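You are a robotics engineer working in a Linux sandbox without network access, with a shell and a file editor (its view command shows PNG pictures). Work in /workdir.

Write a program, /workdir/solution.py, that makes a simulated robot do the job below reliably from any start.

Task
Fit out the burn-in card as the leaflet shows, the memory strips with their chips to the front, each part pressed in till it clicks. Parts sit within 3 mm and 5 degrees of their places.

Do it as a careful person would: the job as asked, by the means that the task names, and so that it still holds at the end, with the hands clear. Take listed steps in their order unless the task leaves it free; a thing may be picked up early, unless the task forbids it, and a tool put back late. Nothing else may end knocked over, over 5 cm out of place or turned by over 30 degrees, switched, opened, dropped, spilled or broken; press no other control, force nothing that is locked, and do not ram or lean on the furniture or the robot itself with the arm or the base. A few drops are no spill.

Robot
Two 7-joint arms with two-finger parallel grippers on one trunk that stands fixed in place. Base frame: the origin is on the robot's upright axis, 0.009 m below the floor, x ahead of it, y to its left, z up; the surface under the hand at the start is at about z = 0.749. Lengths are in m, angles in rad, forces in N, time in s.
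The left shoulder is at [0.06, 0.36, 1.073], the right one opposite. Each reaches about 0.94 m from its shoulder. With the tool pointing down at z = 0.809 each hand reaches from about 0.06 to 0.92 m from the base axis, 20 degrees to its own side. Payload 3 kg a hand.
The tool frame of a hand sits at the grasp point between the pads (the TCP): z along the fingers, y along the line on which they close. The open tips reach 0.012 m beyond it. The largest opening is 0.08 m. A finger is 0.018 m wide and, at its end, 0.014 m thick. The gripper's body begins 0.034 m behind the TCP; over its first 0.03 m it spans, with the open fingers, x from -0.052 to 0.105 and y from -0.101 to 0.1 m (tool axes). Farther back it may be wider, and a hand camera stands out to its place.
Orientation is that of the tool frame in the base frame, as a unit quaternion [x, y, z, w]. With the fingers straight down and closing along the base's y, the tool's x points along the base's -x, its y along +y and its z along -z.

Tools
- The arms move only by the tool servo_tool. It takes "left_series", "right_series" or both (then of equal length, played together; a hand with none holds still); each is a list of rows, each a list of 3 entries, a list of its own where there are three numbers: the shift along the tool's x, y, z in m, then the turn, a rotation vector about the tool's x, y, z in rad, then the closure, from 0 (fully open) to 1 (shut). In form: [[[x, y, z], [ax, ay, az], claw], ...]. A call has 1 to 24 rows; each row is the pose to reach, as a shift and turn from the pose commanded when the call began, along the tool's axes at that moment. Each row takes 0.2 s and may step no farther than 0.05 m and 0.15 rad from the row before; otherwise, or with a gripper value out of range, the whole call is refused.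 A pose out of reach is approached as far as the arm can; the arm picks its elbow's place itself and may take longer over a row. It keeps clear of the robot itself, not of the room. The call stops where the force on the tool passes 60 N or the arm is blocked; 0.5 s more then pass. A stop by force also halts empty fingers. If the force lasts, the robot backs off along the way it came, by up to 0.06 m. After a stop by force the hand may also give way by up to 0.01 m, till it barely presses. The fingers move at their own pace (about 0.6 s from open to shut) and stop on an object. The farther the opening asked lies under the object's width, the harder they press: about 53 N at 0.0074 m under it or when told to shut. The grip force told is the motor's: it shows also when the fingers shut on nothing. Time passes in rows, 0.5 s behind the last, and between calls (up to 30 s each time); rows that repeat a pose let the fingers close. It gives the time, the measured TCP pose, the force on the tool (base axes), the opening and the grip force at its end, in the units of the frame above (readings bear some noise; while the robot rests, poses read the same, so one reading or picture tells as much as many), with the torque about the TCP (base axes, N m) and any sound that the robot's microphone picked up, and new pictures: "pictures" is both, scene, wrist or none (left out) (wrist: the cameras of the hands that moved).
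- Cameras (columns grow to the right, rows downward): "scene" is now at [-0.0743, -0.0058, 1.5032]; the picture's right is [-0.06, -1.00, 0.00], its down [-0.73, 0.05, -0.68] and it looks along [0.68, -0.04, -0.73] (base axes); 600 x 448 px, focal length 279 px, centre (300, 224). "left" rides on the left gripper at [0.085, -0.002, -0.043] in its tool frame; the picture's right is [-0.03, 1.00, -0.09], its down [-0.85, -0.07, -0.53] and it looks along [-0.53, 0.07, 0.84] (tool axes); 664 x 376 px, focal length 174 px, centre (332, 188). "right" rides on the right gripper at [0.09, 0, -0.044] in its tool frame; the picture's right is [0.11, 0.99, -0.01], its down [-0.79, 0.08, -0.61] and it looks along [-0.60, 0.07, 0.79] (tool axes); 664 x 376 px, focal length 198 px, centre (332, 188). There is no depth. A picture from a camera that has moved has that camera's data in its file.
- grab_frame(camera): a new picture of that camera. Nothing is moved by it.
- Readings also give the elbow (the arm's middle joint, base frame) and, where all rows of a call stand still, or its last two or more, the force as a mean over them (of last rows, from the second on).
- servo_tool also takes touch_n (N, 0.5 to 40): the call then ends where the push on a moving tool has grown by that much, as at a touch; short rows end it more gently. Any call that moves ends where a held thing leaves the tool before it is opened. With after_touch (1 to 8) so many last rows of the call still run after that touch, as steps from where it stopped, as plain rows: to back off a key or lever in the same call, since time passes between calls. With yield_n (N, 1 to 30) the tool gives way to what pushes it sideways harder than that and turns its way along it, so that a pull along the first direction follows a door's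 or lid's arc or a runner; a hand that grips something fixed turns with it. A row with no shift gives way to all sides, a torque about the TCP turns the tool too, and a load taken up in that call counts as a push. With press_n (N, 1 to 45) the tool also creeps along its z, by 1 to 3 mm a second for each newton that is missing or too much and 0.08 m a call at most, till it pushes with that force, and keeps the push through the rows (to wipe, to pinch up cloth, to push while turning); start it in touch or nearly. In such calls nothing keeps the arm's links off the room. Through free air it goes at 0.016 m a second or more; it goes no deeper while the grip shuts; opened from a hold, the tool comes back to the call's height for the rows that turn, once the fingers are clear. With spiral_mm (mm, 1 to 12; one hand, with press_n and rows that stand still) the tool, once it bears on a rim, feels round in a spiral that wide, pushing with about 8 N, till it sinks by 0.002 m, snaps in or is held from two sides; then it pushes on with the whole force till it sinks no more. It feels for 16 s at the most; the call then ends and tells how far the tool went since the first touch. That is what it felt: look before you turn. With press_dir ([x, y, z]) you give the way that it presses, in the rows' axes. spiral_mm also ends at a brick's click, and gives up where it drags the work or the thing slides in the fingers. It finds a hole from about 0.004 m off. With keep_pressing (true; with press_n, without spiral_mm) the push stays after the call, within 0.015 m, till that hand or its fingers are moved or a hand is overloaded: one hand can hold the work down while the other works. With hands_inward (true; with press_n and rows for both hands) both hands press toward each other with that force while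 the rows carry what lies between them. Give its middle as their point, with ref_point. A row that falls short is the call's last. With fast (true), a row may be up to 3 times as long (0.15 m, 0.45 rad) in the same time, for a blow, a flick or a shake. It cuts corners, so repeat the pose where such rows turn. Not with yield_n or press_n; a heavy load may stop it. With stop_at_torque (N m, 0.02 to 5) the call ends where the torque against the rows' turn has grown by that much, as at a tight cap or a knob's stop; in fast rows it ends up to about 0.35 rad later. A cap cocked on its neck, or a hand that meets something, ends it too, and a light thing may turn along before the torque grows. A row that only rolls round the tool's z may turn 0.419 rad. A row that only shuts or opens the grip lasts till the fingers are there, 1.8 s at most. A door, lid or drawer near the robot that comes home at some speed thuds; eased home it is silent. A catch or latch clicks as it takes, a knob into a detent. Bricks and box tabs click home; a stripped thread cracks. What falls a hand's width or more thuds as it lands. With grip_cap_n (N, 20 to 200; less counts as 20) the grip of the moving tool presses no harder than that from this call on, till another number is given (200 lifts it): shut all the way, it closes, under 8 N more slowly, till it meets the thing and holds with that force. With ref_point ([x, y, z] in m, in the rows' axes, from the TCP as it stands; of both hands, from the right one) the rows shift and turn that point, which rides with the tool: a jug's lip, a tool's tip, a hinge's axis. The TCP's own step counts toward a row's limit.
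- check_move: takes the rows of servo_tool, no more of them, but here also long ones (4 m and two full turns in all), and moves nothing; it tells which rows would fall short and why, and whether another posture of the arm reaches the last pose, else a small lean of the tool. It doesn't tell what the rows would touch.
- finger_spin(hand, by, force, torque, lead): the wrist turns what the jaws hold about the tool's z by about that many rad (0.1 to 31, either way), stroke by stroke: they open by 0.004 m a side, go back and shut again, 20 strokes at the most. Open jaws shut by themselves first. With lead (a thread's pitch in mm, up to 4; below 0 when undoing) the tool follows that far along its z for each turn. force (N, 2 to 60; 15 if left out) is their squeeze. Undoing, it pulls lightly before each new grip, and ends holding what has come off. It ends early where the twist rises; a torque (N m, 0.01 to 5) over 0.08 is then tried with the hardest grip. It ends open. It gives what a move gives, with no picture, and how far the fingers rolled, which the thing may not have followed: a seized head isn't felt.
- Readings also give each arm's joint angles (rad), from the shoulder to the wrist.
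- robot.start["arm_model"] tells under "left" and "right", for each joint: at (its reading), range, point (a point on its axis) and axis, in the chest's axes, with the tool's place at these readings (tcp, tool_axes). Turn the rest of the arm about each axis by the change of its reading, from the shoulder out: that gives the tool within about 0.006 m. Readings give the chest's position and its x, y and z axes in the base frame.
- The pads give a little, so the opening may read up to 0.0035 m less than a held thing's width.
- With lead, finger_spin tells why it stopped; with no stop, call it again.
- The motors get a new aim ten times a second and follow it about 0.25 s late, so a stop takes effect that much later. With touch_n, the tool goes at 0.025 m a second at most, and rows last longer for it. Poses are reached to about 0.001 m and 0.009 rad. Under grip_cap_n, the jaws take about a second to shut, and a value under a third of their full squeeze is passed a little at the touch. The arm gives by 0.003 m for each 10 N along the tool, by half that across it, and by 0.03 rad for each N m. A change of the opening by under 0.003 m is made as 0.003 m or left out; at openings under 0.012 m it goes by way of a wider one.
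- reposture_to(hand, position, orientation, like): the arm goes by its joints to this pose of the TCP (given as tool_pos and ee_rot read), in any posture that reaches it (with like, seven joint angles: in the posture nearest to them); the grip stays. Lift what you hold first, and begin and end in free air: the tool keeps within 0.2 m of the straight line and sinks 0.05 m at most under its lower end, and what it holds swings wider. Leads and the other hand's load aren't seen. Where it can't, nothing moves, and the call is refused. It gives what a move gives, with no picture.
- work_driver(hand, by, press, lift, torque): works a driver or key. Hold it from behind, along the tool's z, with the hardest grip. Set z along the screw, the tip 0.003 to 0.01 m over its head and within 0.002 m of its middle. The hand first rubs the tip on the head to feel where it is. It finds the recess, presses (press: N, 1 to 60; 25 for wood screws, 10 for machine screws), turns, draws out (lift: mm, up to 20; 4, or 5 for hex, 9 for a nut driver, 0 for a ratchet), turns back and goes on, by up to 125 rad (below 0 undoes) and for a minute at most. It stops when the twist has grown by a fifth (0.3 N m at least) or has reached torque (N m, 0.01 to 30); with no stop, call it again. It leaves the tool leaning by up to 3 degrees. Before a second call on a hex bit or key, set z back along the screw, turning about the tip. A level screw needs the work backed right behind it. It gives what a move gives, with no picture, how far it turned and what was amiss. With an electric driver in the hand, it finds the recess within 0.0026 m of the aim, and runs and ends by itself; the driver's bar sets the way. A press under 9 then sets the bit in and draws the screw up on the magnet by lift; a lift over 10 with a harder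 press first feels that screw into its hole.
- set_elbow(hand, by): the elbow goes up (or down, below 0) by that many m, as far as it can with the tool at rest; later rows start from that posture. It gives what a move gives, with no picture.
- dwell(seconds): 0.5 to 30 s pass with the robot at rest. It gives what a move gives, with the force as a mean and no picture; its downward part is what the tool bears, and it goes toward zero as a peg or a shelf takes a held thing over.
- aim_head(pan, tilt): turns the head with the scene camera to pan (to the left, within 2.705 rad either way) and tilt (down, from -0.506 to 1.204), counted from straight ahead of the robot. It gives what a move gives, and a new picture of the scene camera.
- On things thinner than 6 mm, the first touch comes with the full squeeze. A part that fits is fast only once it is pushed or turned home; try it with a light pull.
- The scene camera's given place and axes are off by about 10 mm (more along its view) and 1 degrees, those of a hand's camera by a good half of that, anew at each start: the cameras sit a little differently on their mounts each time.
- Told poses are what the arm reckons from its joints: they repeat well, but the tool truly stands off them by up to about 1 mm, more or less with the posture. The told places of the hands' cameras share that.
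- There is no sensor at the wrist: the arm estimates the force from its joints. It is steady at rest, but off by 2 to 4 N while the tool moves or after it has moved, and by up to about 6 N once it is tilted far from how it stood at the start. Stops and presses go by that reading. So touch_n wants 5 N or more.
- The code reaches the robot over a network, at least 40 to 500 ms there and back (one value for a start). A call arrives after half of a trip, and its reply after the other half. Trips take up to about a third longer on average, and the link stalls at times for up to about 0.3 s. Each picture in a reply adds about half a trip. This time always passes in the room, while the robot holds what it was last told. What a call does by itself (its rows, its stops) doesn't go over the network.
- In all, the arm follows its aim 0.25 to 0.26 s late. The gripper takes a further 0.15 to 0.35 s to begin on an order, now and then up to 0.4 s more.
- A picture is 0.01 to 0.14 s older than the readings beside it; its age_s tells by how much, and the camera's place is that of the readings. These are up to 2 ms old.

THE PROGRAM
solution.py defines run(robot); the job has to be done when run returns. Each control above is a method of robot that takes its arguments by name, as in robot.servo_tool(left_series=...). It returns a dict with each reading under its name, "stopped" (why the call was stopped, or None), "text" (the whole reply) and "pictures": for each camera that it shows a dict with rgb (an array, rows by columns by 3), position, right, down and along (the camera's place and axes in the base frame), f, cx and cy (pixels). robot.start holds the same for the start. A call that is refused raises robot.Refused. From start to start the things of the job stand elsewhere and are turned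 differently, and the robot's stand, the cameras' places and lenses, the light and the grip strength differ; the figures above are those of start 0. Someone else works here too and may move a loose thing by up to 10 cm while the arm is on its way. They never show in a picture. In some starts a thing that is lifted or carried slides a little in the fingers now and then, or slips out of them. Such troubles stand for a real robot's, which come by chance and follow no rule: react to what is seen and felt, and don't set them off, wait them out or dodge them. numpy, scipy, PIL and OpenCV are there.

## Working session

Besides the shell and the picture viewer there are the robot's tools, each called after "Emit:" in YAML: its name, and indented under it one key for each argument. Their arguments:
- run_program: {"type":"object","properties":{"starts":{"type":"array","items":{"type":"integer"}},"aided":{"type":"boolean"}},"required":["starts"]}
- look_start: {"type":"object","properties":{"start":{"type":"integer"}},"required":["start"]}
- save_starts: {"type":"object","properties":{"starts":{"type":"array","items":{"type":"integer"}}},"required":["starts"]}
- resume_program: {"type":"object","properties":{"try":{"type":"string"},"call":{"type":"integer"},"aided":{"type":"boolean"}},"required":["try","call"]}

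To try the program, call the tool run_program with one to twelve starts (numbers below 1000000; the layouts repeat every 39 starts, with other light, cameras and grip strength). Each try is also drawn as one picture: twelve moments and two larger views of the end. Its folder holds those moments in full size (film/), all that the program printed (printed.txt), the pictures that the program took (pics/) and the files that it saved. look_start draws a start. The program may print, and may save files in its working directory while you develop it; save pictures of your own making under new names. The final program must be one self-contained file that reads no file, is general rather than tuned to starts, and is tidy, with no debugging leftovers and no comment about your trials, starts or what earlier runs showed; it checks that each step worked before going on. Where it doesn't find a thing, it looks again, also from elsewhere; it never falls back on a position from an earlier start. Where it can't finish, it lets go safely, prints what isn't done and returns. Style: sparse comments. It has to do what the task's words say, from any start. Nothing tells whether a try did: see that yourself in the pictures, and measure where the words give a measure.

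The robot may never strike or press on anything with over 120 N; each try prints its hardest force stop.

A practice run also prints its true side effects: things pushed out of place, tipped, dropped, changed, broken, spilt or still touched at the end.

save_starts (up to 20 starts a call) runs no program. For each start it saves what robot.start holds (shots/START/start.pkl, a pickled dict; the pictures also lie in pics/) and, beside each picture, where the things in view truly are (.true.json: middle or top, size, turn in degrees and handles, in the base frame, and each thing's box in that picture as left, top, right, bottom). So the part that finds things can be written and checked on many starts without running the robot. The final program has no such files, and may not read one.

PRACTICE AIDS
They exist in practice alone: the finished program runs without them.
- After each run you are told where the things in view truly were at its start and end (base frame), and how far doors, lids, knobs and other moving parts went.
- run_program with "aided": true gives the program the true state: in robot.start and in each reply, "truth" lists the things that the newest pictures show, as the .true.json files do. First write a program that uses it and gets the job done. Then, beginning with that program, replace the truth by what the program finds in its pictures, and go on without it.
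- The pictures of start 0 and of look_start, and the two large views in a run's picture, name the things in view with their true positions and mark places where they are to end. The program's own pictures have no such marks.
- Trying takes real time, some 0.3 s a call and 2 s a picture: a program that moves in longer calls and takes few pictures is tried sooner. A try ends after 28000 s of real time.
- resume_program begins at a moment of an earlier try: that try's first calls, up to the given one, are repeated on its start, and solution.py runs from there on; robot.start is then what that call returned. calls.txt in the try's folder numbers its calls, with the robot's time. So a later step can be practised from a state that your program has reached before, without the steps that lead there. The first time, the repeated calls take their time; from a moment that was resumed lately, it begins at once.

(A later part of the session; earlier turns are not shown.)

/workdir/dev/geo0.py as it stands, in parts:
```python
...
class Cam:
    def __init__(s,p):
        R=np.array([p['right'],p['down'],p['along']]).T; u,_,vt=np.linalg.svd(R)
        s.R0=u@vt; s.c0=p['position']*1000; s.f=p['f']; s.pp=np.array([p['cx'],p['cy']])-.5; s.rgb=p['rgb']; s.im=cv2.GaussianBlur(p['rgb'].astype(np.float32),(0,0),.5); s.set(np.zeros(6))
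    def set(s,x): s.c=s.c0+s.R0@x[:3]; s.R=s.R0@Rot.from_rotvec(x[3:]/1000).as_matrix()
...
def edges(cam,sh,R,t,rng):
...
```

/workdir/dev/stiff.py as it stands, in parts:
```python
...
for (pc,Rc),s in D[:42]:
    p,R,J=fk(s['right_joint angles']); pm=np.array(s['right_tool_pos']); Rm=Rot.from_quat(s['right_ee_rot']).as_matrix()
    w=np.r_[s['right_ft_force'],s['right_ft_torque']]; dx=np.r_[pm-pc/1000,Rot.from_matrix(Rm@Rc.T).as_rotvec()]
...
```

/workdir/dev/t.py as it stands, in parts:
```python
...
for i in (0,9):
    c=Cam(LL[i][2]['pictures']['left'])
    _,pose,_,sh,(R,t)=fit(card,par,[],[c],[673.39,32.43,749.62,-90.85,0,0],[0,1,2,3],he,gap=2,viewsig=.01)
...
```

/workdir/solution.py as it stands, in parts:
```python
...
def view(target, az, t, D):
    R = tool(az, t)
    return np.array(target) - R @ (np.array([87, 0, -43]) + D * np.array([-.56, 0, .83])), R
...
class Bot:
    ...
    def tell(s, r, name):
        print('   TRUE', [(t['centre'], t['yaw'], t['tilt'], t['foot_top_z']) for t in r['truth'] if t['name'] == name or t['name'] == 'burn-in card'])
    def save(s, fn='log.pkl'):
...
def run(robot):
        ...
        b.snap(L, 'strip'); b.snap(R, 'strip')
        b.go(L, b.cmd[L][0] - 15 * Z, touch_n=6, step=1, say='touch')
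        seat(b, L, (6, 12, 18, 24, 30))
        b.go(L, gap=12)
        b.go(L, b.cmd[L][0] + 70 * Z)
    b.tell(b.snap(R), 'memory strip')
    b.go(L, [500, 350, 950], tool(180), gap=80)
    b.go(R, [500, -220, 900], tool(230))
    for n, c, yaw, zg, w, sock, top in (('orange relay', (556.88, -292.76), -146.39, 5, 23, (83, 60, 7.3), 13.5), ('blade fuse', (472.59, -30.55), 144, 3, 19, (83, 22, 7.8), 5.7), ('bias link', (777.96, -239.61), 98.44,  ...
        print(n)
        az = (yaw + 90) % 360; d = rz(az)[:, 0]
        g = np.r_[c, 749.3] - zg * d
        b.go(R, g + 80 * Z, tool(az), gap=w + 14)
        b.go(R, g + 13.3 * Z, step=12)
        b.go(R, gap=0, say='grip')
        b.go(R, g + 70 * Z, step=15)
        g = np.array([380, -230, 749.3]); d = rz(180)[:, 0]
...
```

```bash
cd /workdir; df -h . | tail -1; du -sh runs; mkdir -p src
cat > src/10_geometry.py <<'E'
"""Fits out the burn-in card. Lengths are in mm, angles in degrees, poses are 4 x 4 matrices."""
import itertools
from functools import cached_property, lru_cache

import cv2
import numpy as np
from scipy import ndimage
from scipy.spatial import ConvexHull
from scipy.spatial.transform import Rotation

X, Y, Z = np.eye(3)
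CORNERS = np.array(list(itertools.product((-1, 1), repeat=3)))
norm = np.linalg.norm


class Trouble(Exception):
    """A step didn't work out."""


# ---------------------------------------------------------------- geometry

def unit(v):
    return v / (norm(v, axis=-1, keepdims=True) + 1e-12)


def turn(vector):
    return Rotation.from_rotvec(vector, degrees=True).as_matrix()


def turn_of(R):
    return Rotation.from_matrix(R).as_rotvec(degrees=True)


def frame(p=(0, 0, 0), R=np.eye(3)):
    p = np.asarray(p, float)
    T = np.zeros(np.broadcast_shapes(p.shape[:-1], R.shape[:-2]) + (4, 4))
    T[..., :3, :3], T[..., :3, 3], T[..., 3, 3] = R, p, 1
    return T


def inv(T):
    return np.linalg.inv(T)


def apply(T, points):
    return points @ np.swapaxes(T[..., :3, :3], -1, -2) + (T[..., None, :3, 3] if T.ndim > 2 else T[:3, 3])


def shifted(T, by):
    return frame(T[..., :3, 3] + by, T[..., :3, :3])


def nudged(T, x):
    """T shifted by x[:3] and turned about its own origin by x[3:6]."""
    return frame(T[..., :3, 3] + x[..., :3], turn(x[..., 3:6]) @ T[..., :3, :3])


def difference(A, B):
    return np.concatenate([A[..., :3, 3] - B[:3, 3], turn_of(A[..., :3, :3] @ B[:3, :3].T)], -1)


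def heading(v):
    return np.degrees(np.arctan2(v[..., 1], v[..., 0]))


def wrap(angle):
    return (angle + 180) % 360 - 180


def swing(a, b):
    """The shortest turn from direction a to direction b."""
    axis = np.cross(a, b)
    return unit(axis) * np.degrees(np.arctan2(norm(axis), a @ b))


def tool(azimuth, tilt=0):
    """Tool axes with the camera toward azimuth; a tilt over 0 raises the camera."""
    return turn(Z * azimuth) @ turn(-Y * tilt) @ np.diag([1., -1, -1])


def box(x, y, low, high, width, depth, bevel=0):
    half = np.array([width, depth, high - low]) / 2
    points = np.vstack([CORNERS * (half - bevel * (1 - e)) for e in np.eye(3)]) if bevel else CORNERS * half
    return points + [x, y, (low + high) / 2]


def rod(x, y, low, high, radius):
    a = np.arange(12) * np.pi / 6
    return np.vstack([np.c_[x + radius * np.cos(a), y + radius * np.sin(a), 0 * a + z] for z in (low, high)])


def solve(residuals, x, prior, spread, soft, rounds=3):
    """Robust least squares with x held near prior by spread; gives x and its covariance."""
    for _ in range(rounds):
        r = residuals(x)
        J = np.array([residuals(x + e * .01) - r for e in np.eye(len(x))]).T / .01
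        weighted = J.T / (1 + (r / soft) ** 2)
        cov = inv(weighted @ J + np.diag(np.power(spread, -2.)))
        x = x - cov @ (weighted @ r + (x - prior) / np.square(spread))
    return x, cov


class Shape:
    """Convex solids, each as (material, corner points), with samples along their edges."""

    def __init__(self, solids, scale=1., spacing=1.5):
        self.solids = [(material, points * scale) for material, points in solids]
        self.hulls = [ConvexHull(points) for _, points in self.solids]
        self.corners = np.vstack([points for _, points in self.solids])
        planes = [np.unique(hull.equations.round(5), axis=0) for hull in self.hulls]
        self.planes = np.vstack(planes)
        self.first = np.cumsum([0] + [len(p) for p in planes])[:-1]
        rows = []
        for (material, points), hull in zip(self.solids, self.hulls):
            for face, side in itertools.product(range(hull.nsimplex if material else 0), range(3)):
                other = hull.neighbors[face, side]
                n1, n2 = hull.equations[[face, other], :3]
                if other < face or n1 @ n2 > .999:
                    continue
                a, b = points[np.delete(hull.simplices[face], side)]
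                count = int(norm(b - a) / spacing + .3)
                rows += [[*(a + (b - a) * (k + .5) / count), *unit(b - a), *n1, *n2, material in BY_HUE]
                         for k in range(count)]
        self.edge, self.along, self.n1, self.n2, by_hue = np.split(np.reshape(rows, (-1, 13)), [3, 6, 9, 12], 1)
        self.by_hue = by_hue[:, 0] > 0

    def depth(self, points):
        """How deep each point lies in each solid."""
        return -np.maximum.reduceat(points @ self.planes[:, :3].T + self.planes[:, 3], self.first, 1)

    def hides(self, points, eye):
        a = points @ self.planes[:, :3].T + self.planes[:, 3] + .02
        b = self.planes[:, :3] @ eye + self.planes[:, 3] + .02
        t = a / (a - b + 1e-12)
        enter = np.maximum.reduceat(np.where(b < a, t, 0), self.first, 1)
        leave = np.minimum.reduceat(np.where(b >= a, t, 1), self.first, 1)
        return (np.maximum(enter, 0) < leave).any(1)

    def visible_edges(self, eye):
        sight = unit(eye - self.edge)
        a, b = (sight * self.n1).sum(1), (sight * self.n2).sum(1)
        crease = ~self.by_hue & (a > .3) & (b > .3) & ((self.n1 * self.n2).sum(1) < .5)
        k = np.flatnonzero((a * b < 0) | crease)
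        return k[~self.hides(self.edge[k], eye)]
E
cat > src/20_models.py <<'E'


# ---------------------------------------------------------------- the things, at their nominal size

BY_HUE = {'slot', 'brown', 'orange', 'yellow', 'red', 'brass', 'green'}

# A part's z points away from its socket; its origin is the middle of its body.
PARTS = {
    'strip': [('green', box(0, 0, -15.6, 15.6, 133.3, 1.3))]
             + [('dark', box(x, -1.2, -5.5, 8.5, 11, 1.1)) for x in np.arange(-3.5, 4) * 15.4],
    'relay': [('orange', box(0, 0, -11.4, 11.4, 22.8, 16.2, 1.3)), ('dark', box(0, 0, -17.4, -11, 18, 12))],
    'fuse': [('yellow', box(0, 0, -6, 3.6, 17.7, 3.9, .4)), ('yellow', box(0, 0, 3.6, 6.1, 18.6, 5.1, .4))]
            + [('steel', box(x, 0, -12.6, -5.5, 5.3, .7)) for x in (-4.65, 4.65)],
    'flash': [('brown', box(0, 0, -6.9, 6.8, 31, 26.9, 1.4)), ('navy', box(0, 0, -8.8, -6.9, 34, 27.8)),
              ('dark', box(0, 0, -15, -8.8, 26, 18)), ('dark', box(0, 0, 6, 7.05, 19.1, 14.1))]
             + [('steel', box(x, 0, 6, 7.4, 3.7, 18)) for x in (-11.25, 11.25)],
    'sink': [('alloy', box(0, 0, -11, -7, 28, 28))] + [('alloy', box(0, 4.35 * k, -7, 11, 28, 2)) for k in range(-3, 4)],
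    'link': [('red', box(0, 0, -8.9, 8.9, 28.9, 9, 2.1))] + [('brass', rod(x, 0, -18.4, -8.4, 1.75)) for x in (-9.5, 9.5)],
}

# The leaflet's steps: part, and the middle of each socket's mouth in the card's frame (z from its board).
STEPS = [('strip', [(-22, y, 8.1) for y in (70, 45, 20, -5)]),
         ('relay', [(83, 60, 7.3)]),
         ('fuse', [(83, 22, 7.8), (83, -5, 7.8)]),
         ('flash', [(-76, -52, 7.3), (-26, -52, 7.3)]),
         ('sink', [(24, -52, 5.9)]),
         ('link', [(77, -36, 9.5), (77, -64, 9.5)])]
BOARD = 13.8


def card_solids():
    solids = [(None, box(0, 0, -BOARD, -1.6, 208, 169)), (None, box(0, 0, -1.6, 0, 206, 166))]
    frames = {'strip': ('slot', 139.8, 8.3), 'relay': ('white', 25, 19), 'fuse': ('white', 21.4, 8.2),
              'flash': ('white', 33, 25), 'sink': ('slot', 34.6, 34.6)}
    for kind, mouths in STEPS:
        for x, y, z in mouths:
            if kind == 'link':
                solids += [('jack', rod(x + side * 9.5, y, 0, z, 6.1)) for side in (-1, 1)]
            else:
                solids.append((frames[kind][0], box(x, y, 0, z, *frames[kind][1:])))
            if kind == 'strip':
                latch = box(0, 0, 0, 21.8, 4.3, 7.3)
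                solids += [('white', apply(frame([x + side * 70, y, -1.6], turn(Y * side * 10.6)), latch))
                           for side in (-1, 1)]
    return solids


def hand_solids(gap):
    """The hand in its tool frame."""
    solids = [np.vstack([box(0, 0, -35, -34, 36, 196), box(0, 0, -100, -50, 62, 204)]),
              box(-38, 0, -100, -45.5, 28, 34), rod(0, 0, -220, -100, 56),
              apply(frame([87, 0, -43], turn(-Y * 34)), box(0, 0, -28, 0, 27, 32)),
              np.vstack([box(30, 0, -95, -78, 1, 24), box(85, 0, -72, -58, 1, 24)])]
    for side in (-1, 1):
        root = box(0, side * (gap / 2 + 8.5), -10, -9, 18, 12)
        solids += [box(0, side * (gap / 2 + 7), -9.5, 12, 18, 14),
                   np.vstack([root, box(0, side * (gap / 2 + 20), -36, -30, 21, 14)])]
    return solids
E
cat > src/30_camera.py <<'E'


# ---------------------------------------------------------------- pictures

class Camera:
    """What is learnt about a camera: the error of its told pose, and its colour balance."""

    def __init__(self):
        self.error = np.zeros(6)
        self.gain = np.ones(3, np.float32)


class Shot:
    def __init__(self, picture, camera, hand, gap):
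        self.rgb, self.f, self.camera, self.hand, self.gap = picture['rgb'], picture['f'], camera, hand, gap
        self.centre = np.array([picture['cx'], picture['cy']]) - .5
        axes = np.array([picture['right'], picture['down'], picture['along']]).T
        self.told = frame(np.array(picture['position']) * 1000, turn(turn_of(axes)))
        self.correct(camera.error)

    def correct(self, error):
        self.pose = self.told @ frame(error[:3], turn(error[3:]))
        self.eye = self.pose[:3, 3]
        lens = np.array([[self.f, 0, self.centre[0]], [0, self.f, self.centre[1]], [0, 0, 1]])
        self.matrix = lens @ inv(self.pose)[:3]

    def project(self, points):
        q = points @ self.matrix[:, :3].T + self.matrix[:, 3]
        return q[..., :2] / np.maximum(q[..., 2:], 1)

    def paint(self, image, points, value):
        outline = cv2.convexHull(np.clip(self.project(points) * 16, -1e6, 1e6).astype(np.int32))
        cv2.fillConvexPoly(image, outline, value, shift=4)

    def flatten(self, image, grid, z):
        """The image as it would lie on the level plane at z; rows run along x."""
        origin, cell, size = grid
        H = self.matrix @ np.array([[0, cell, origin[0]], [cell, 0, origin[1]], [0, 0, z], [0, 0, 1]])
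        flat = cv2.warpPerspective(image, H, size[::-1], flags=cv2.INTER_LINEAR | cv2.WARP_INVERSE_MAP)
        flat[np.add.outer(np.arange(size[0]) * H[2, 1], np.arange(size[1]) * H[2, 0]) + H[2, 2] < 20] = 0
        return flat

    @cached_property
    def open(self):
        """1 where the hand itself doesn't block the view."""
        mask = np.ones(self.rgb.shape[:2], np.uint8)
        solids = hand_solids(self.gap)
        for points in solids[:1] + solids[-4:]:
            self.paint(mask, apply(self.hand, points), 0)
        return cv2.erode(mask, np.ones((5, 5), np.uint8), borderValue=0)

    @property
    def smooth(self):
        return cv2.GaussianBlur(self.rgb * self.camera.gain, (0, 0), .5)


def sample(image, uv, how=cv2.INTER_LINEAR):
    return cv2.remap(image, np.asarray(uv, np.float32), None, how)


def match_edges(shot, shape, T, reach):
    """Edge samples of the shape with the nearest image edge to each, and how many were looked for."""
    k = shape.visible_edges(apply(inv(T), shot.eye))
    if len(k):
        k = k[sample(shot.open, shot.project(apply(T, shape.edge[k]))[None], cv2.INTER_NEAREST)[0] > 0]
    if not len(k):
        return np.zeros((0, 3)), np.zeros((0, 2)), np.zeros((0, 2)), 0
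    uv = shot.project(apply(T, shape.edge[k]))
    along = unit(shot.project(apply(T, shape.edge[k] + shape.along[k] * .1)) - uv)
    across = along[:, ::-1] * [1, -1]
    steps = np.arange(-reach - .5, reach + .51, .125)
    line, image = uv[:, None] + across[:, None] * steps[:, None], shot.smooth
    profile = sum(sample(image, line + along[:, None] * side, cv2.INTER_CUBIC) for side in (-.7, 0, .7)) / 3
    hue = shape.by_hue[k]
    profile[hue] = 1.5 * (profile[hue] - profile[hue].mean(2, keepdims=True))
    slope, steps = norm(profile[:, 8:] - profile[:, :-8], axis=2), steps[5:-5]
    peaks = slope[:, 1:-1] * ((slope[:, 1:-1] >= slope[:, 2:]) & (slope[:, 1:-1] > slope[:, :-2]))
    best = (peaks * np.exp(-.5 * (steps / reach) ** 2)).argmax(1)
    found = peaks[np.arange(len(k)), best] > 12
    return shape.edge[k][found], (uv + across * steps[best, None])[found], across[found], len(k)


def misses(shots, matches, T, scale=1.):
    return np.concatenate([((shot.project(apply(T, points * scale)) - uv) * across).sum(1)
                           for shot, (points, uv, across, _) in zip(shots, matches)])


def fit_edges(shots, shape, T, spread, reaches=(2, 1.5, 1.2), axes=np.eye(3), prior=None):
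    """Refines a pose within spread (along axes); also gives the share of the edges that agree."""
    prior = T if prior is None else prior
    basis = np.kron(np.eye(2), axes)
    x = difference(T, prior) @ basis
    for reach in reaches:
        matches = [match_edges(shot, shape, T, reach) for shot in shots]
        x, _ = solve(lambda v: misses(shots, matches, nudged(prior, basis @ v)), x, 0, spread, reach / 4)
        T = nudged(prior, basis @ x)
    return T, (abs(misses(shots, matches, T)) < .6).sum() / max(sum(m[3] for m in matches), 10)


def spot_card(shot, z, around=None):
    """Where a picture shows the card: its pose and apparent scale on the level z, and the likeness."""
    colours = {None: (40, 95, 60), 'slot': (35, 35, 35), 'white': (190, 190, 190), 'jack': (180, 60, 50)}

    def features(rgb):
        r, g, b = cv2.split(np.sqrt(cv2.GaussianBlur(rgb.astype(np.float32), (0, 0), .8)))
        return cv2.merge([(r + g + b) / 3, 2 * (r - g), 2 * (g - b)])

    def best_of(middle, half, yaws, scales):
        grid = (middle - half, 2, (half, half))
        flat = features(shot.flatten(shot.smooth, grid, z + 4))
        results = []
        for yaw, scale in itertools.product(yaws, scales):
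            drawing = np.full((140, 140, 3), (95, 120, 140), np.uint8)
            for material, points in card_solids():
                top = (points[points[:, 2] < 10] @ turn(Z * yaw).T * scale / 2 + 70)[:, 1::-1]
                cv2.fillConvexPoly(drawing, cv2.convexHull((top * 16).astype(np.int32)), colours[material], shift=4)
            a, b = 70 - np.minimum(abs(turn(Z * yaw)[:2, :2]) @ [54, 45] * scale, 70).astype(int)
            pattern = features(drawing)[a:140 - a, b:140 - b]
            _, likeness, _, (col, row) = cv2.minMaxLoc(cv2.matchTemplate(flat, pattern, cv2.TM_CCOEFF_NORMED))
            results.append((likeness, yaw, scale, *(grid[0] + 2 * np.array([row + 70 - a, col + 70 - b]))))
        return max(results)

    if around is None:
        _, yaw, _, *middle = best_of(np.array([650, 0]), 400, range(-180, 180, 6), (.88, .97, 1.06))
    else:
        yaw, middle = heading(around[:3, 0]), around[:2, 3]
    likeness, yaw, scale, *middle = best_of(np.array(middle), 165, yaw + np.arange(-4, 5, 2), np.arange(.8, 1.16, .025))
    return frame([*middle, z], turn(Z * yaw)), scale, likeness


def calibrate(shots, T, scale, scale_known):
    """Finds a camera's error together with the card's pose and scale; also gives the share of agreeing edges."""
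    def residuals(x):
        for shot in shots:
            shot.correct(x[7:])
        return misses(shots, matches, nudged(T, x), x[6] / 100)

    card, matches = Shape(card_solids(), spacing=2), []
    points = np.repeat(box(0, 0, 4, 4, 170, 130), 2, 0)
    for shot in shots:
        seen, size, _ = spot_card(shot, T[2, 3], T)
        matches.append((points, shot.project(apply(seen, points * size)), np.tile(np.eye(2), (8, 1)), 0))
    prior = np.r_[np.zeros(6), scale * 100, np.zeros(6)]
    spread = [30, 30, 30, .001, .001, 10, .02 if scale_known else 5, 10, 10, 10, 1, 1, 1]
    x = prior
    for soft in (20, 4, 2):
        x, _ = solve(residuals, x, prior, spread, soft)
    for reach in (4, 3, 2, 1.5, 1.2):
        residuals(x)
        matches = [match_edges(shot, card, nudged(T, x) @ np.diag([x[6] / 100] * 3 + [1]), reach) for shot in shots]
        x, _ = solve(residuals, x, prior, spread, reach / 4)
    share = (abs(residuals(x)) < .6).sum() / max(sum(m[3] for m in matches), 10)
    shots[0].camera.error = x[7:]
    return nudged(T, x), x[6] / 100, share
E
cat > src/50_arm.py <<'E'


# ---------------------------------------------------------------- the arms

class Arm:
    def __init__(self, job, name, side):
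        self.job, self.name, self.side = job, name, side
        self.shoulder = np.array([60, 360 * side, 1073])
        self.home = frame([400, 480 * side, 1020], tool(180))
        self.camera = Camera()
        self.aim = self.pose
        self.jaws = 80

    def read(self, what):
        return np.array(self.job.reply[f'{self.name}_{what}'])

    @property
    def pose(self):
        return frame(self.read('tool_pos') * 1000, Rotation.from_quat(self.read('ee_rot')).as_matrix())

    @property
    def gap(self):
        return float(self.read('opening')) * 1000

    def coordinates(self, T):
        """Place, lean and azimuth of a tool pose, and the wrist's turn from the middle of its range."""
        lean = swing(-Z, T[:3, 2])
        middle = heading(T[:3, 3] - 200 * T[:3, 2] - self.shoulder) + 180 - 45 * self.side
        twist = wrap(heading(turn(-lean) @ T[:3, 0]) - middle)
        return np.r_[T[:3, 3], lean, middle + twist], twist

    def strain(self, T):
        """0 for an easy pose, over 1 for one that is likely out of reach."""
        back = T[:3, 3] - 207 * T[:3, 2] - self.shoulder
        stretch = norm(back - 88 * unit(back - T[:3, 2] * (back @ T[:3, 2])))
        return max(0, (stretch - 670) / 42, (abs(self.coordinates(T)[1]) - 125) / 32, (330 - stretch) / 70)

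    def line(self, start, goal, step=40):
        a, b = self.coordinates(start)[0], self.coordinates(goal)[0]
        d = b - a
        count = int(max(norm(d[:3]) / step, (norm(d[3:6]) + abs(d[6])) / 7.5)) + 1
        return [frame(c[:3], turn(c[3:6]) @ tool(c[6])) for c in a + np.outer(np.arange(1, count + 1) / count, d)]

    def rows(self, poses):
        return {f'{self.name}_series': [[(D[:3, 3] / 1000).tolist(), np.radians(turn_of(D[:3, :3])).tolist(),
                                         1 - self.jaws / 80] for D in inv(self.aim) @ np.array(poses)]}

    def play(self, poses, **options):
        """Follows the poses; tells whether a touch or a force ended the move."""
        for k in range(0, len(poses), 24):
            chunk = poses[k:k + 24]
            reply = self.job.note(self.job.robot.servo_tool(**self.rows(chunk), **options))
            self.aim = chunk[-1]
            if reply['stopped'] or 'out of reach' in reply['text']:
                self.aim = self.pose
                print('   !', reply['stopped'], [l for l in reply['text'].split('\n') if 'out of reach' in l])
                return True
        return False

    def shoot(self):
        picture = self.job.robot.grab_frame(camera=self.name)['pictures'][self.name]
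        return Shot(picture, self.camera, self.pose, self.gap)


def viewpoint(target, azimuth, tilt, distance):
    """The tool pose from which the hand's camera faces the target."""
    R = tool(azimuth, tilt)
    return frame(target - R @ ([87, 0, -43] + distance * np.array([-.56, 0, .83])), R)
E
cat > dev/collect.py <<'E'


import pickle, time
class Job:
    def __init__(s, robot):
        s.robot, s.reply = robot, robot.start
        s.left, s.right = Arm(s, 'left', 1), Arm(s, 'right', -1)
    def note(s, r):
        s.reply = r
        return r

def run(robot):
    job = Job(robot); L, R = job.left, job.right
    log = []; things = []
    def shoot(arm, tag):
        r = robot.grab_frame(camera=arm.name); p = r['pictures'][arm.name]
        for t in r['truth']:
            if not any(o['name'] == t['name'] and norm(np.subtract(o['centre'], t['centre'])) < .004 for o in things): things.append(t)
        log.append(dict(tag=tag, arm=arm.name, pic={k: v for k, v in p.items() if k != 'rgb'}, hand=arm.pose, gap=arm.gap, truth=r['truth'], q=arm.read('joint angles')))
        return Shot(p, arm.camera, arm.pose, arm.gap)
    shown = []
    def go(arm, T, check=True):
        path = arm.line(arm.aim, T)
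        if check:
            if arm.strain(T) > 1: return False
            r = robot.check_move(**arm.rows(path[::-1][::int(np.ceil(len(path) / 24))][::-1]))
            if r['text'] not in shown and len(shown) < 4: shown.append(r['text']); print({k: v for k, v in r.items() if k != 'truth'})
            if 'short by' in r['text']: return False
        arm.play(path + [T] * 2)
        return True
    go(L, L.home, False)
    go(R, frame([560, -40, 1010], tool(180, 10)), False)
    t0 = time.process_time()
    card, scale, like = spot_card(shoot(R, 'first'), 755)
    print('first', card[:3, 3], heading(card[:3, 0]), scale, like, time.process_time() - t0)
    scale = .97
    try:
      for arm in (R, L):
        mid = heading(card[:3, 3] - arm.shoulder) + 180 - 45 * arm.side
        shots = []
        for tw, tilts in ((-45, (-25, -15)), (-45, (20, 10, 0, -10)), (-130, (25, 15, 5, -5)), (-130, (-15,)), (40, (-22,)), (40, (22, 10, 0)), (130, (35,)), (130, (5, 15))):
            for t in tilts:
                if go(arm, viewpoint(card[:3, 3], mid - arm.side * tw, t, 215 if t < 0 else 195)):
                    shots.append(shoot(arm, 'cal')); break
        t0 = time.process_time()
        card, scale, share = calibrate(shots, card, scale, arm is L)
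        print('cal', arm.name, len(shots), card[:3, 3].round(2), heading(card[:3, 0]).round(2), scale.round(4), share.round(2), arm.camera.error.round(2), time.process_time() - t0)
        table = card[2, 3] - BOARD * scale
        spots = [(60, 150), (230, 150), (400, 130), (400, -30), (230, 0), (60, -200), (230, -200), (400, -200)] if arm is R else [(-100, 150), (-250, 80), (-250, -60), (-120, -200)]
        for x, y in spots:
            p = apply(card, np.array([x, y, -BOARD])); h = heading(p - arm.shoulder)
            for az, t in ([(h + 20 * arm.side, 30)] if y > -100 else []) + [(h + 180, 25), (h + 180, 10), (h + 180, 0)]:
                if go(arm, viewpoint(p, az, t, 235)): shoot(arm, 'survey'); break
        names = ('flash carrier', 'heat sink', 'orange relay', 'blade fuse', 'bias link', 'memory strip holder')
        for n, th in enumerate(list(things)):
            p = np.array(th['centre']) * 1000
            if th['name'] not in names or (p[1] > 60 or 'holder' in th['name']) != (arm is L): continue
            h = heading(p - arm.shoulder); D = 170 if 'holder' in th['name'] else 155
            cands = [viewpoint(p, h + az, t, D) for az in range(0, 360, 20) for t in (-15, 0, 15, 30, 45)]
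            cands = [T for T in cands if arm.strain(T) < .7 and apply(T, np.vstack(hand_solids(80)))[:, 2].min() > table + 72]
            done = []
            while cands and len(done) < 4:
                sight = lambda T: T[:3, :3] @ [-.56, 0, .83]
                k = int(np.argmax([min([norm(sight(T) - d) for d in done] + [.9]) - abs(arm.coordinates(T)[1]) / 900 - norm(arm.coordinates(T)[0][3:6]) / 90 for T in cands]))
                T = cands.pop(k)
                if go(arm, T): shoot(arm, (th['name'], n, th['centre'])); done.append(sight(T))
            go(arm, shifted(arm.aim, 40 * Z), False)
        print(arm.read('joint angles'))
        go(arm, shifted(arm.aim, 60 * Z), False)
        go(arm, arm.home, False)
    finally:
        pickle.dump(dict(log=log, card=card, scale=scale, err={a.name: a.camera.error for a in (L, R)}, things=things), open('data.pkl', 'wb'))
        print([(t['centre'], t['yaw'], t['size'], t['foot_top_z']) for t in things if t['name'] == 'burn-in card'])
E
cat src/*.py dev/collect.py > solution.py
```

```text
/dev/vda        252G  1.6G   80G   2% /
188M	runs
```

Emit:
run_program:
  starts: [39,11]
  aided: true

```text
start 39: the program ran to its end; ended at 330 s after 267 calls; force stops 0; side effects: none; picture: runs/009_start39/film.png
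truly, at the start (base frame, m): memory strip middle [0.664, 0.273, 0.771], turned -159.0 degrees; memory strip middle [0.672, 0.251, 0.771], turned -159.0 degrees; memory strip middle [0.681, 0.228, 0.771], turned -159.0 degrees; memory strip middle [0.689, 0.206, 0.771], turned -159.0 degrees; flash carrier middle [0.51, -0.148, 0.76], turned 131.0 degrees; flash carrier middle [0.805, -0.007, 0.76], turned 112.0 degrees; heat sink middle [0.514, 0.044, 0.76], turned 142.0 degrees; orange relay middle [0.557, -0.293, 0.757], turned -146.0 degrees; blade fuse middle [0.63, -0.259, 0.751], turned -171.0 degrees; blade fuse middle [0.471, -0.032, 0.751], turned 144.0 degrees; bias link middle [0.778, -0.24, 0.754], turned 98.0 degrees; bias link middle [0.612, -0.144, 0.76], turned 146.0 degrees; round sensor middle [0.575, 0.392, 0.77], turned -82.0 degrees; cube sensor middle [0.583, 0.339, 0.767], turned -82.0 degrees; clamp thumb nut middle [0.642, 0.345, 0.764], turned -82.0 degrees; clamp thumb nut middle [0.634, 0.402, 0.764], turned -82.0 degrees
truly, at the end (base frame, m): memory strip middle [0.664, 0.273, 0.771], turned -159.0 degrees; memory strip middle [0.672, 0.251, 0.771], turned -159.0 degrees; memory strip middle [0.681, 0.228, 0.771], turned -159.0 degrees; memory strip middle [0.689, 0.206, 0.771], turned -159.0 degrees; flash carrier middle [0.51, -0.148, 0.76], turned 131.0 degrees; flash carrier middle [0.805, -0.007, 0.76], turned 112.0 degrees; heat sink middle [0.514, 0.044, 0.76], turned 142.0 degrees; orange relay middle [0.557, -0.293, 0.757], turned -146.0 degrees; blade fuse middle [0.63, -0.259, 0.751], turned -171.0 degrees; blade fuse middle [0.471, -0.032, 0.751], turned 144.0 degrees; bias link middle [0.778, -0.24, 0.754], turned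 98.0 degrees; bias link middle [0.612, -0.144, 0.76], turned 146.0 degrees; socket thumb nut middle [0.598, -0.46, 0.809], turned -82.0 degrees; socket thumb nut middle [0.608, -0.531, 0.809], turned -82.0 degrees; pressure plate middle [0.603, -0.496, 0.798], turned -82.0 degrees; guide frame middle [0.603, -0.496, 0.784], turned -82.0 degrees
first [685.  25. 755.] -92.0 1.0000000000000002 0.7030954957008362 2.639431809
{'stopped': None, 'text': 'every row is in reach', 'every row is in reach': '', 'pictures': {}}
cal right 8 [673.49  32.6  763.31] -90.91 0.9795 0.41 [ 8.57 -3.52 -0.45  0.11 -0.13 -0.45] 3.366322149
{'stopped': None, 'text': 'right hand would fall short: row 13, 14, 15, 16, 17 (row 13: joint 7 at its end (1 is at the shoulder); short by 0.0 m and 1.414 rad; another posture of the arm reaches the last pose)', 'right hand would fall short': 'row 13, 14, 15, 16, 17 (row 13: joint 7 at its end (1 is at the shoulder); short by 0.0 m and 1.414 rad; another posture of the arm reaches the last pose)', 'pictures': {}}
{'stopped': None, 'text': 'right hand would fall short: row 13, 14, 15 (row 13: joint 7 at its end (1 is at the shoulder); short by 0.0 m and 1.239 rad; another posture of the arm reaches the last pose)', 'right hand would fall short': 'row 13, 14, 15 (row 13: joint 7 at its end (1 is at the shoulder); short by 0.0 m and 1.239 rad; another posture of the arm reaches the last pose)', 'pictures': {}}
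{'stopped': None, 'text': 'right hand would fall short: row 13, 14, 15, 16, 17, 18 (row 13: joint 7 at its end (1 is at the shoulder); short by 0.0 m and 1.326 rad; another posture of the arm reaches the last pose)', 'right hand would fall short': 'row 13, 14, 15, 16, 17, 18 (row 13: joint 7 at its end (1 is at the shoulder); short by 0.0 m and 1.326 rad; another posture of the arm reaches the last pose)', 'pictures': {}}
[ 0.485  0.391 -0.115  2.056  0.072  0.7    0.302]
cal left 8 [672.98  32.76 763.03] -90.75 0.9795 0.44 [-0.53  0.14  1.32  0.11  0.31 -0.48] 3.3345850089999995
[ 0.318  0.44  -0.124  1.948  0.079  0.756  0.302]
[([0.673, 0.032, 0.766], -91.0, [0.208, 0.169, 0.033], [0.749, 0.783])]

start 11: the program ran to its end; ended at 267 s after 254 calls; force stops 0; side effects: none; picture: runs/009_start11/film.png
truly, at the start (base frame, m): memory strip middle [0.692, 0.255, 0.77], turned -166.0 degrees; memory strip middle [0.698, 0.232, 0.77], turned -166.0 degrees; memory strip middle [0.703, 0.209, 0.77], turned -166.0 degrees; memory strip middle [0.725, 0.182, 0.77], turned -167.0 degrees; flash carrier middle [0.779, -0.225, 0.76], turned -166.0 degrees; flash carrier middle [0.571, 0.019, 0.76], turned 144.0 degrees; heat sink middle [0.701, -0.131, 0.766], turned -172.0 degrees; orange relay middle [0.662, -0.235, 0.76], turned 0.0 degrees; blade fuse middle [0.817, -0.282, 0.751], turned 163.0 degrees; blade fuse middle [0.902, -0.146, 0.751], turned -49.0 degrees; bias link middle [0.651, -0.133, 0.761], turned -167.0 degrees; bias link middle [0.53, -0.13, 0.753], turned -69.0 degrees; spacer sleeve middle [0.674, 0.348, 0.788], turned -76.0 degrees; clamp thumb nut middle [0.618, 0.333, 0.763], turned -76.0 degrees; cube sensor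 middle [0.564, 0.321, 0.765], turned -76.0 degrees; spacer sleeve middle [0.662, 0.398, 0.788], turned -76.0 degrees
truly, at the end (base frame, m): memory strip middle [0.692, 0.255, 0.77], turned -166.0 degrees; memory strip middle [0.698, 0.232, 0.77], turned -166.0 degrees; memory strip middle [0.703, 0.209, 0.77], turned -166.0 degrees; memory strip middle [0.725, 0.182, 0.77], turned -167.0 degrees; flash carrier middle [0.779, -0.225, 0.76], turned -166.0 degrees; flash carrier middle [0.571, 0.019, 0.76], turned 144.0 degrees; heat sink middle [0.701, -0.131, 0.766], turned -172.0 degrees; orange relay middle [0.662, -0.235, 0.76], turned 0.0 degrees; blade fuse middle [0.817, -0.282, 0.751], turned 163.0 degrees; blade fuse middle [0.902, -0.146, 0.751], turned -49.0 degrees; bias link middle [0.651, -0.133, 0.761], turned -167.0 degrees; bias link middle [0.53, -0.13, 0.753], turned -69.0 degrees; fixture plate middle [0.536, 0.535, 0.802], turned -37.0 degrees; clamp thumb nut middle [0.605, 0.385, 0.763], turned -76.0 degrees; spacer sleeve middle [0.662, 0.398, 0.788], turned -76.0 degrees; peg board middle [0.612, 0.359, 0.759], turned -76.0 degrees
first [715.  17. 755.] -78.0 1.0000000000000002 0.7368821501731873 2.667272229
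{'stopped': None, 'text': 'every row is in reach', 'every row is in reach': '', 'pictures': {}}
cal right 8 [708.2  15.6 762.8] -77.37 0.9915 0.43 [-0.65  0.39  1.28 -0.03 -0.42 -0.02] 3.2879908189999996
{'stopped': None, 'text': 'right hand would fall short: row 13, 14, 15, 16, 17 (row 13: joint 7 at its end (1 is at the shoulder); short by 0.0 m and 1.745 rad; another posture of the arm reaches the last pose)', 'right hand would fall short': 'row 13, 14, 15, 16, 17 (row 13: joint 7 at its end (1 is at the shoulder); short by 0.0 m and 1.745 rad; another posture of the arm reaches the last pose)', 'pictures': {}}
{'stopped': None, 'text': 'right hand would fall short: row 13, 14, 15 (row 13: joint 7 at its end (1 is at the shoulder); short by 0.0 m and 1.588 rad; another posture of the arm reaches the last pose)', 'right hand would fall short': 'row 13, 14, 15 (row 13: joint 7 at its end (1 is at the shoulder); short by 0.0 m and 1.588 rad; another posture of the arm reaches the last pose)', 'pictures': {}}
{'stopped': None, 'text': 'right hand would fall short: row 13, 14, 15, 16, 17, 18 (row 13: joint 7 at its end (1 is at the shoulder); short by 0.0 m and 1.676 rad; another posture of the arm reaches the last pose)', 'right hand would fall short': 'row 13, 14, 15, 16, 17, 18 (row 13: joint 7 at its end (1 is at the shoulder); short by 0.0 m and 1.676 rad; another posture of the arm reaches the last pose)', 'pictures': {}}
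[0.276 0.284 0.086 2.241 0.356 0.721 1.021]
cal left 8 [708.25  16.96 762.39] -77.09 0.9915 0.42 [-1.14  4.22 -7.2   0.52  0.52 -0.33] 3.2690855389999998
[ 0.293  0.511 -0.079  1.826  0.052  0.806  0.323]
[([0.709, 0.015, 0.766], -77.0, [0.21, 0.17, 0.034], [0.749, 0.782])]
```

```bash
cd /workdir && ls -la . src dev runs shots | head -120
```

```text
.:
total 96
drwxr-xr-x  9 agent agent  4096 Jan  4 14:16 .
drwxr-xr-x 22 root  root   4096 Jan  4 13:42 ..
-rw-r--r--  1 agent agent  3303 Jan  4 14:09 base.py
-rw-r--r--  1 agent agent   309 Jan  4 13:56 cal0.pkl
-rw-r--r--  1 agent agent  2557 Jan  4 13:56 cal0.py
drwxr-xr-x  2 agent agent  4096 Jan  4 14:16 dev
-rw-r--r--  1 agent agent   735 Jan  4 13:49 mont.py
-rw-r--r--  1 agent agent   841 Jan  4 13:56 o.py
drwxr-xr-x  2 agent agent  4096 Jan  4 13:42 pics
-rw-r--r--  1 agent agent   412 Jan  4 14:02 pr.sh
drwxr-xr-x 11 agent agent  4096 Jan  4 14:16 runs
drwxr-xr-x 22 agent agent  4096 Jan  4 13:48 shots
-rw-r--r--  1 agent agent 23454 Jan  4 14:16 solution.py
drwxr-xr-x  2 agent agent  4096 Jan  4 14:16 src
drwxr-xr-x  3 agent agent  4096 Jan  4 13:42 start0
-rw-r--r--  1 agent agent   595 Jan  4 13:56 t.py
-rw-r--r--  1 agent agent   698 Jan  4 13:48 tr.py
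drwxr-xr-x  2 agent agent  4096 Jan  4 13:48 v

dev:
total 44
drwxr-xr-x 2 agent agent 4096 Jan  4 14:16 .
drwxr-xr-x 9 agent agent 4096 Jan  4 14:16 ..
-rw-r--r-- 1 agent agent 4388 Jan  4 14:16 collect.py
-rw-r--r-- 1 agent agent 1345 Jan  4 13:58 fitcard.py
-rw-r--r-- 1 agent agent 2185 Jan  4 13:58 fitparts.py
-rw-r--r-- 1 agent agent 5382 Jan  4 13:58 geo0.py
-rw-r--r-- 1 agent agent  196 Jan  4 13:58 he0.pkl
-rw-r--r-- 1 agent agent 1702 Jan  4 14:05 stiff.py
-rw-r--r-- 1 agent agent 1391 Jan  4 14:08 t.py

runs:
total 44
drwxr-xr-x 11 agent agent 4096 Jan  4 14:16 .
drwxr-xr-x  9 agent agent 4096 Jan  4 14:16 ..
drwxr-xr-x  4 agent agent 4096 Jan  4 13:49 002_start0
drwxr-xr-x  4 agent agent 4096 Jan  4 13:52 003_start0
drwxr-xr-x  4 agent agent 4096 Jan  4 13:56 004_start0
drwxr-xr-x  4 agent agent 4096 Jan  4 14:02 005_start0
drwxr-xr-x  4 agent agent 4096 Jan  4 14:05 006_start0
drwxr-xr-x  4 agent agent 4096 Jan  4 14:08 007_start0
drwxr-xr-x  4 agent agent 4096 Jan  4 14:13 008_start0
drwxr-xr-x  4 agent agent 4096 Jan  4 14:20 009_start11
drwxr-xr-x  4 agent agent 4096 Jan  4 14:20 009_start39

shots:
total 88
drwxr-xr-x 22 agent agent 4096 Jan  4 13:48 .
drwxr-xr-x  9 agent agent 4096 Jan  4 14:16 ..
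drwxr-xr-x  3 agent agent 4096 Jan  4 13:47 0
drwxr-xr-x  3 agent agent 4096 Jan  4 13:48 1
drwxr-xr-x  3 agent agent 4096 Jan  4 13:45 10
drwxr-xr-x  3 agent agent 4096 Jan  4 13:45 11
drwxr-xr-x  3 agent agent 4096 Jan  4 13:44 12
drwxr-xr-x  3 agent agent 4096 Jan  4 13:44 13
drwxr-xr-x  3 agent agent 4096 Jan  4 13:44 14
drwxr-xr-x  3 agent agent 4096 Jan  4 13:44 15
drwxr-xr-x  3 agent agent 4096 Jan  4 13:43 16
drwxr-xr-x  3 agent agent 4096 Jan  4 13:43 17
drwxr-xr-x  3 agent agent 4096 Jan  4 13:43 18
drwxr-xr-x  3 agent agent 4096 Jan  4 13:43 19
drwxr-xr-x  3 agent agent 4096 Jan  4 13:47 2
drwxr-xr-x  3 agent agent 4096 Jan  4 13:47 3
drwxr-xr-x  3 agent agent 4096 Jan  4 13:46 4
drwxr-xr-x  3 agent agent 4096 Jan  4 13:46 5
drwxr-xr-x  3 agent agent 4096 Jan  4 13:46 6
drwxr-xr-x  3 agent agent 4096 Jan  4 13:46 7
drwxr-xr-x  3 agent agent 4096 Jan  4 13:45 8
drwxr-xr-x  3 agent agent 4096 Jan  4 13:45 9

src:
total 32
drwxr-xr-x 2 agent agent 4096 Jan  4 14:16 .
drwxr-xr-x 9 agent agent 4096 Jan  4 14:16 ..
-rw-r--r-- 1 agent agent 5251 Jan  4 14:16 10_geometry.py
-rw-r--r-- 1 agent agent 3163 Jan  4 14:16 20_models.py
-rw-r--r-- 1 agent agent 7651 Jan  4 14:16 30_camera.py
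-rw-r--r-- 1 agent agent 3001 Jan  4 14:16 50_arm.py
```

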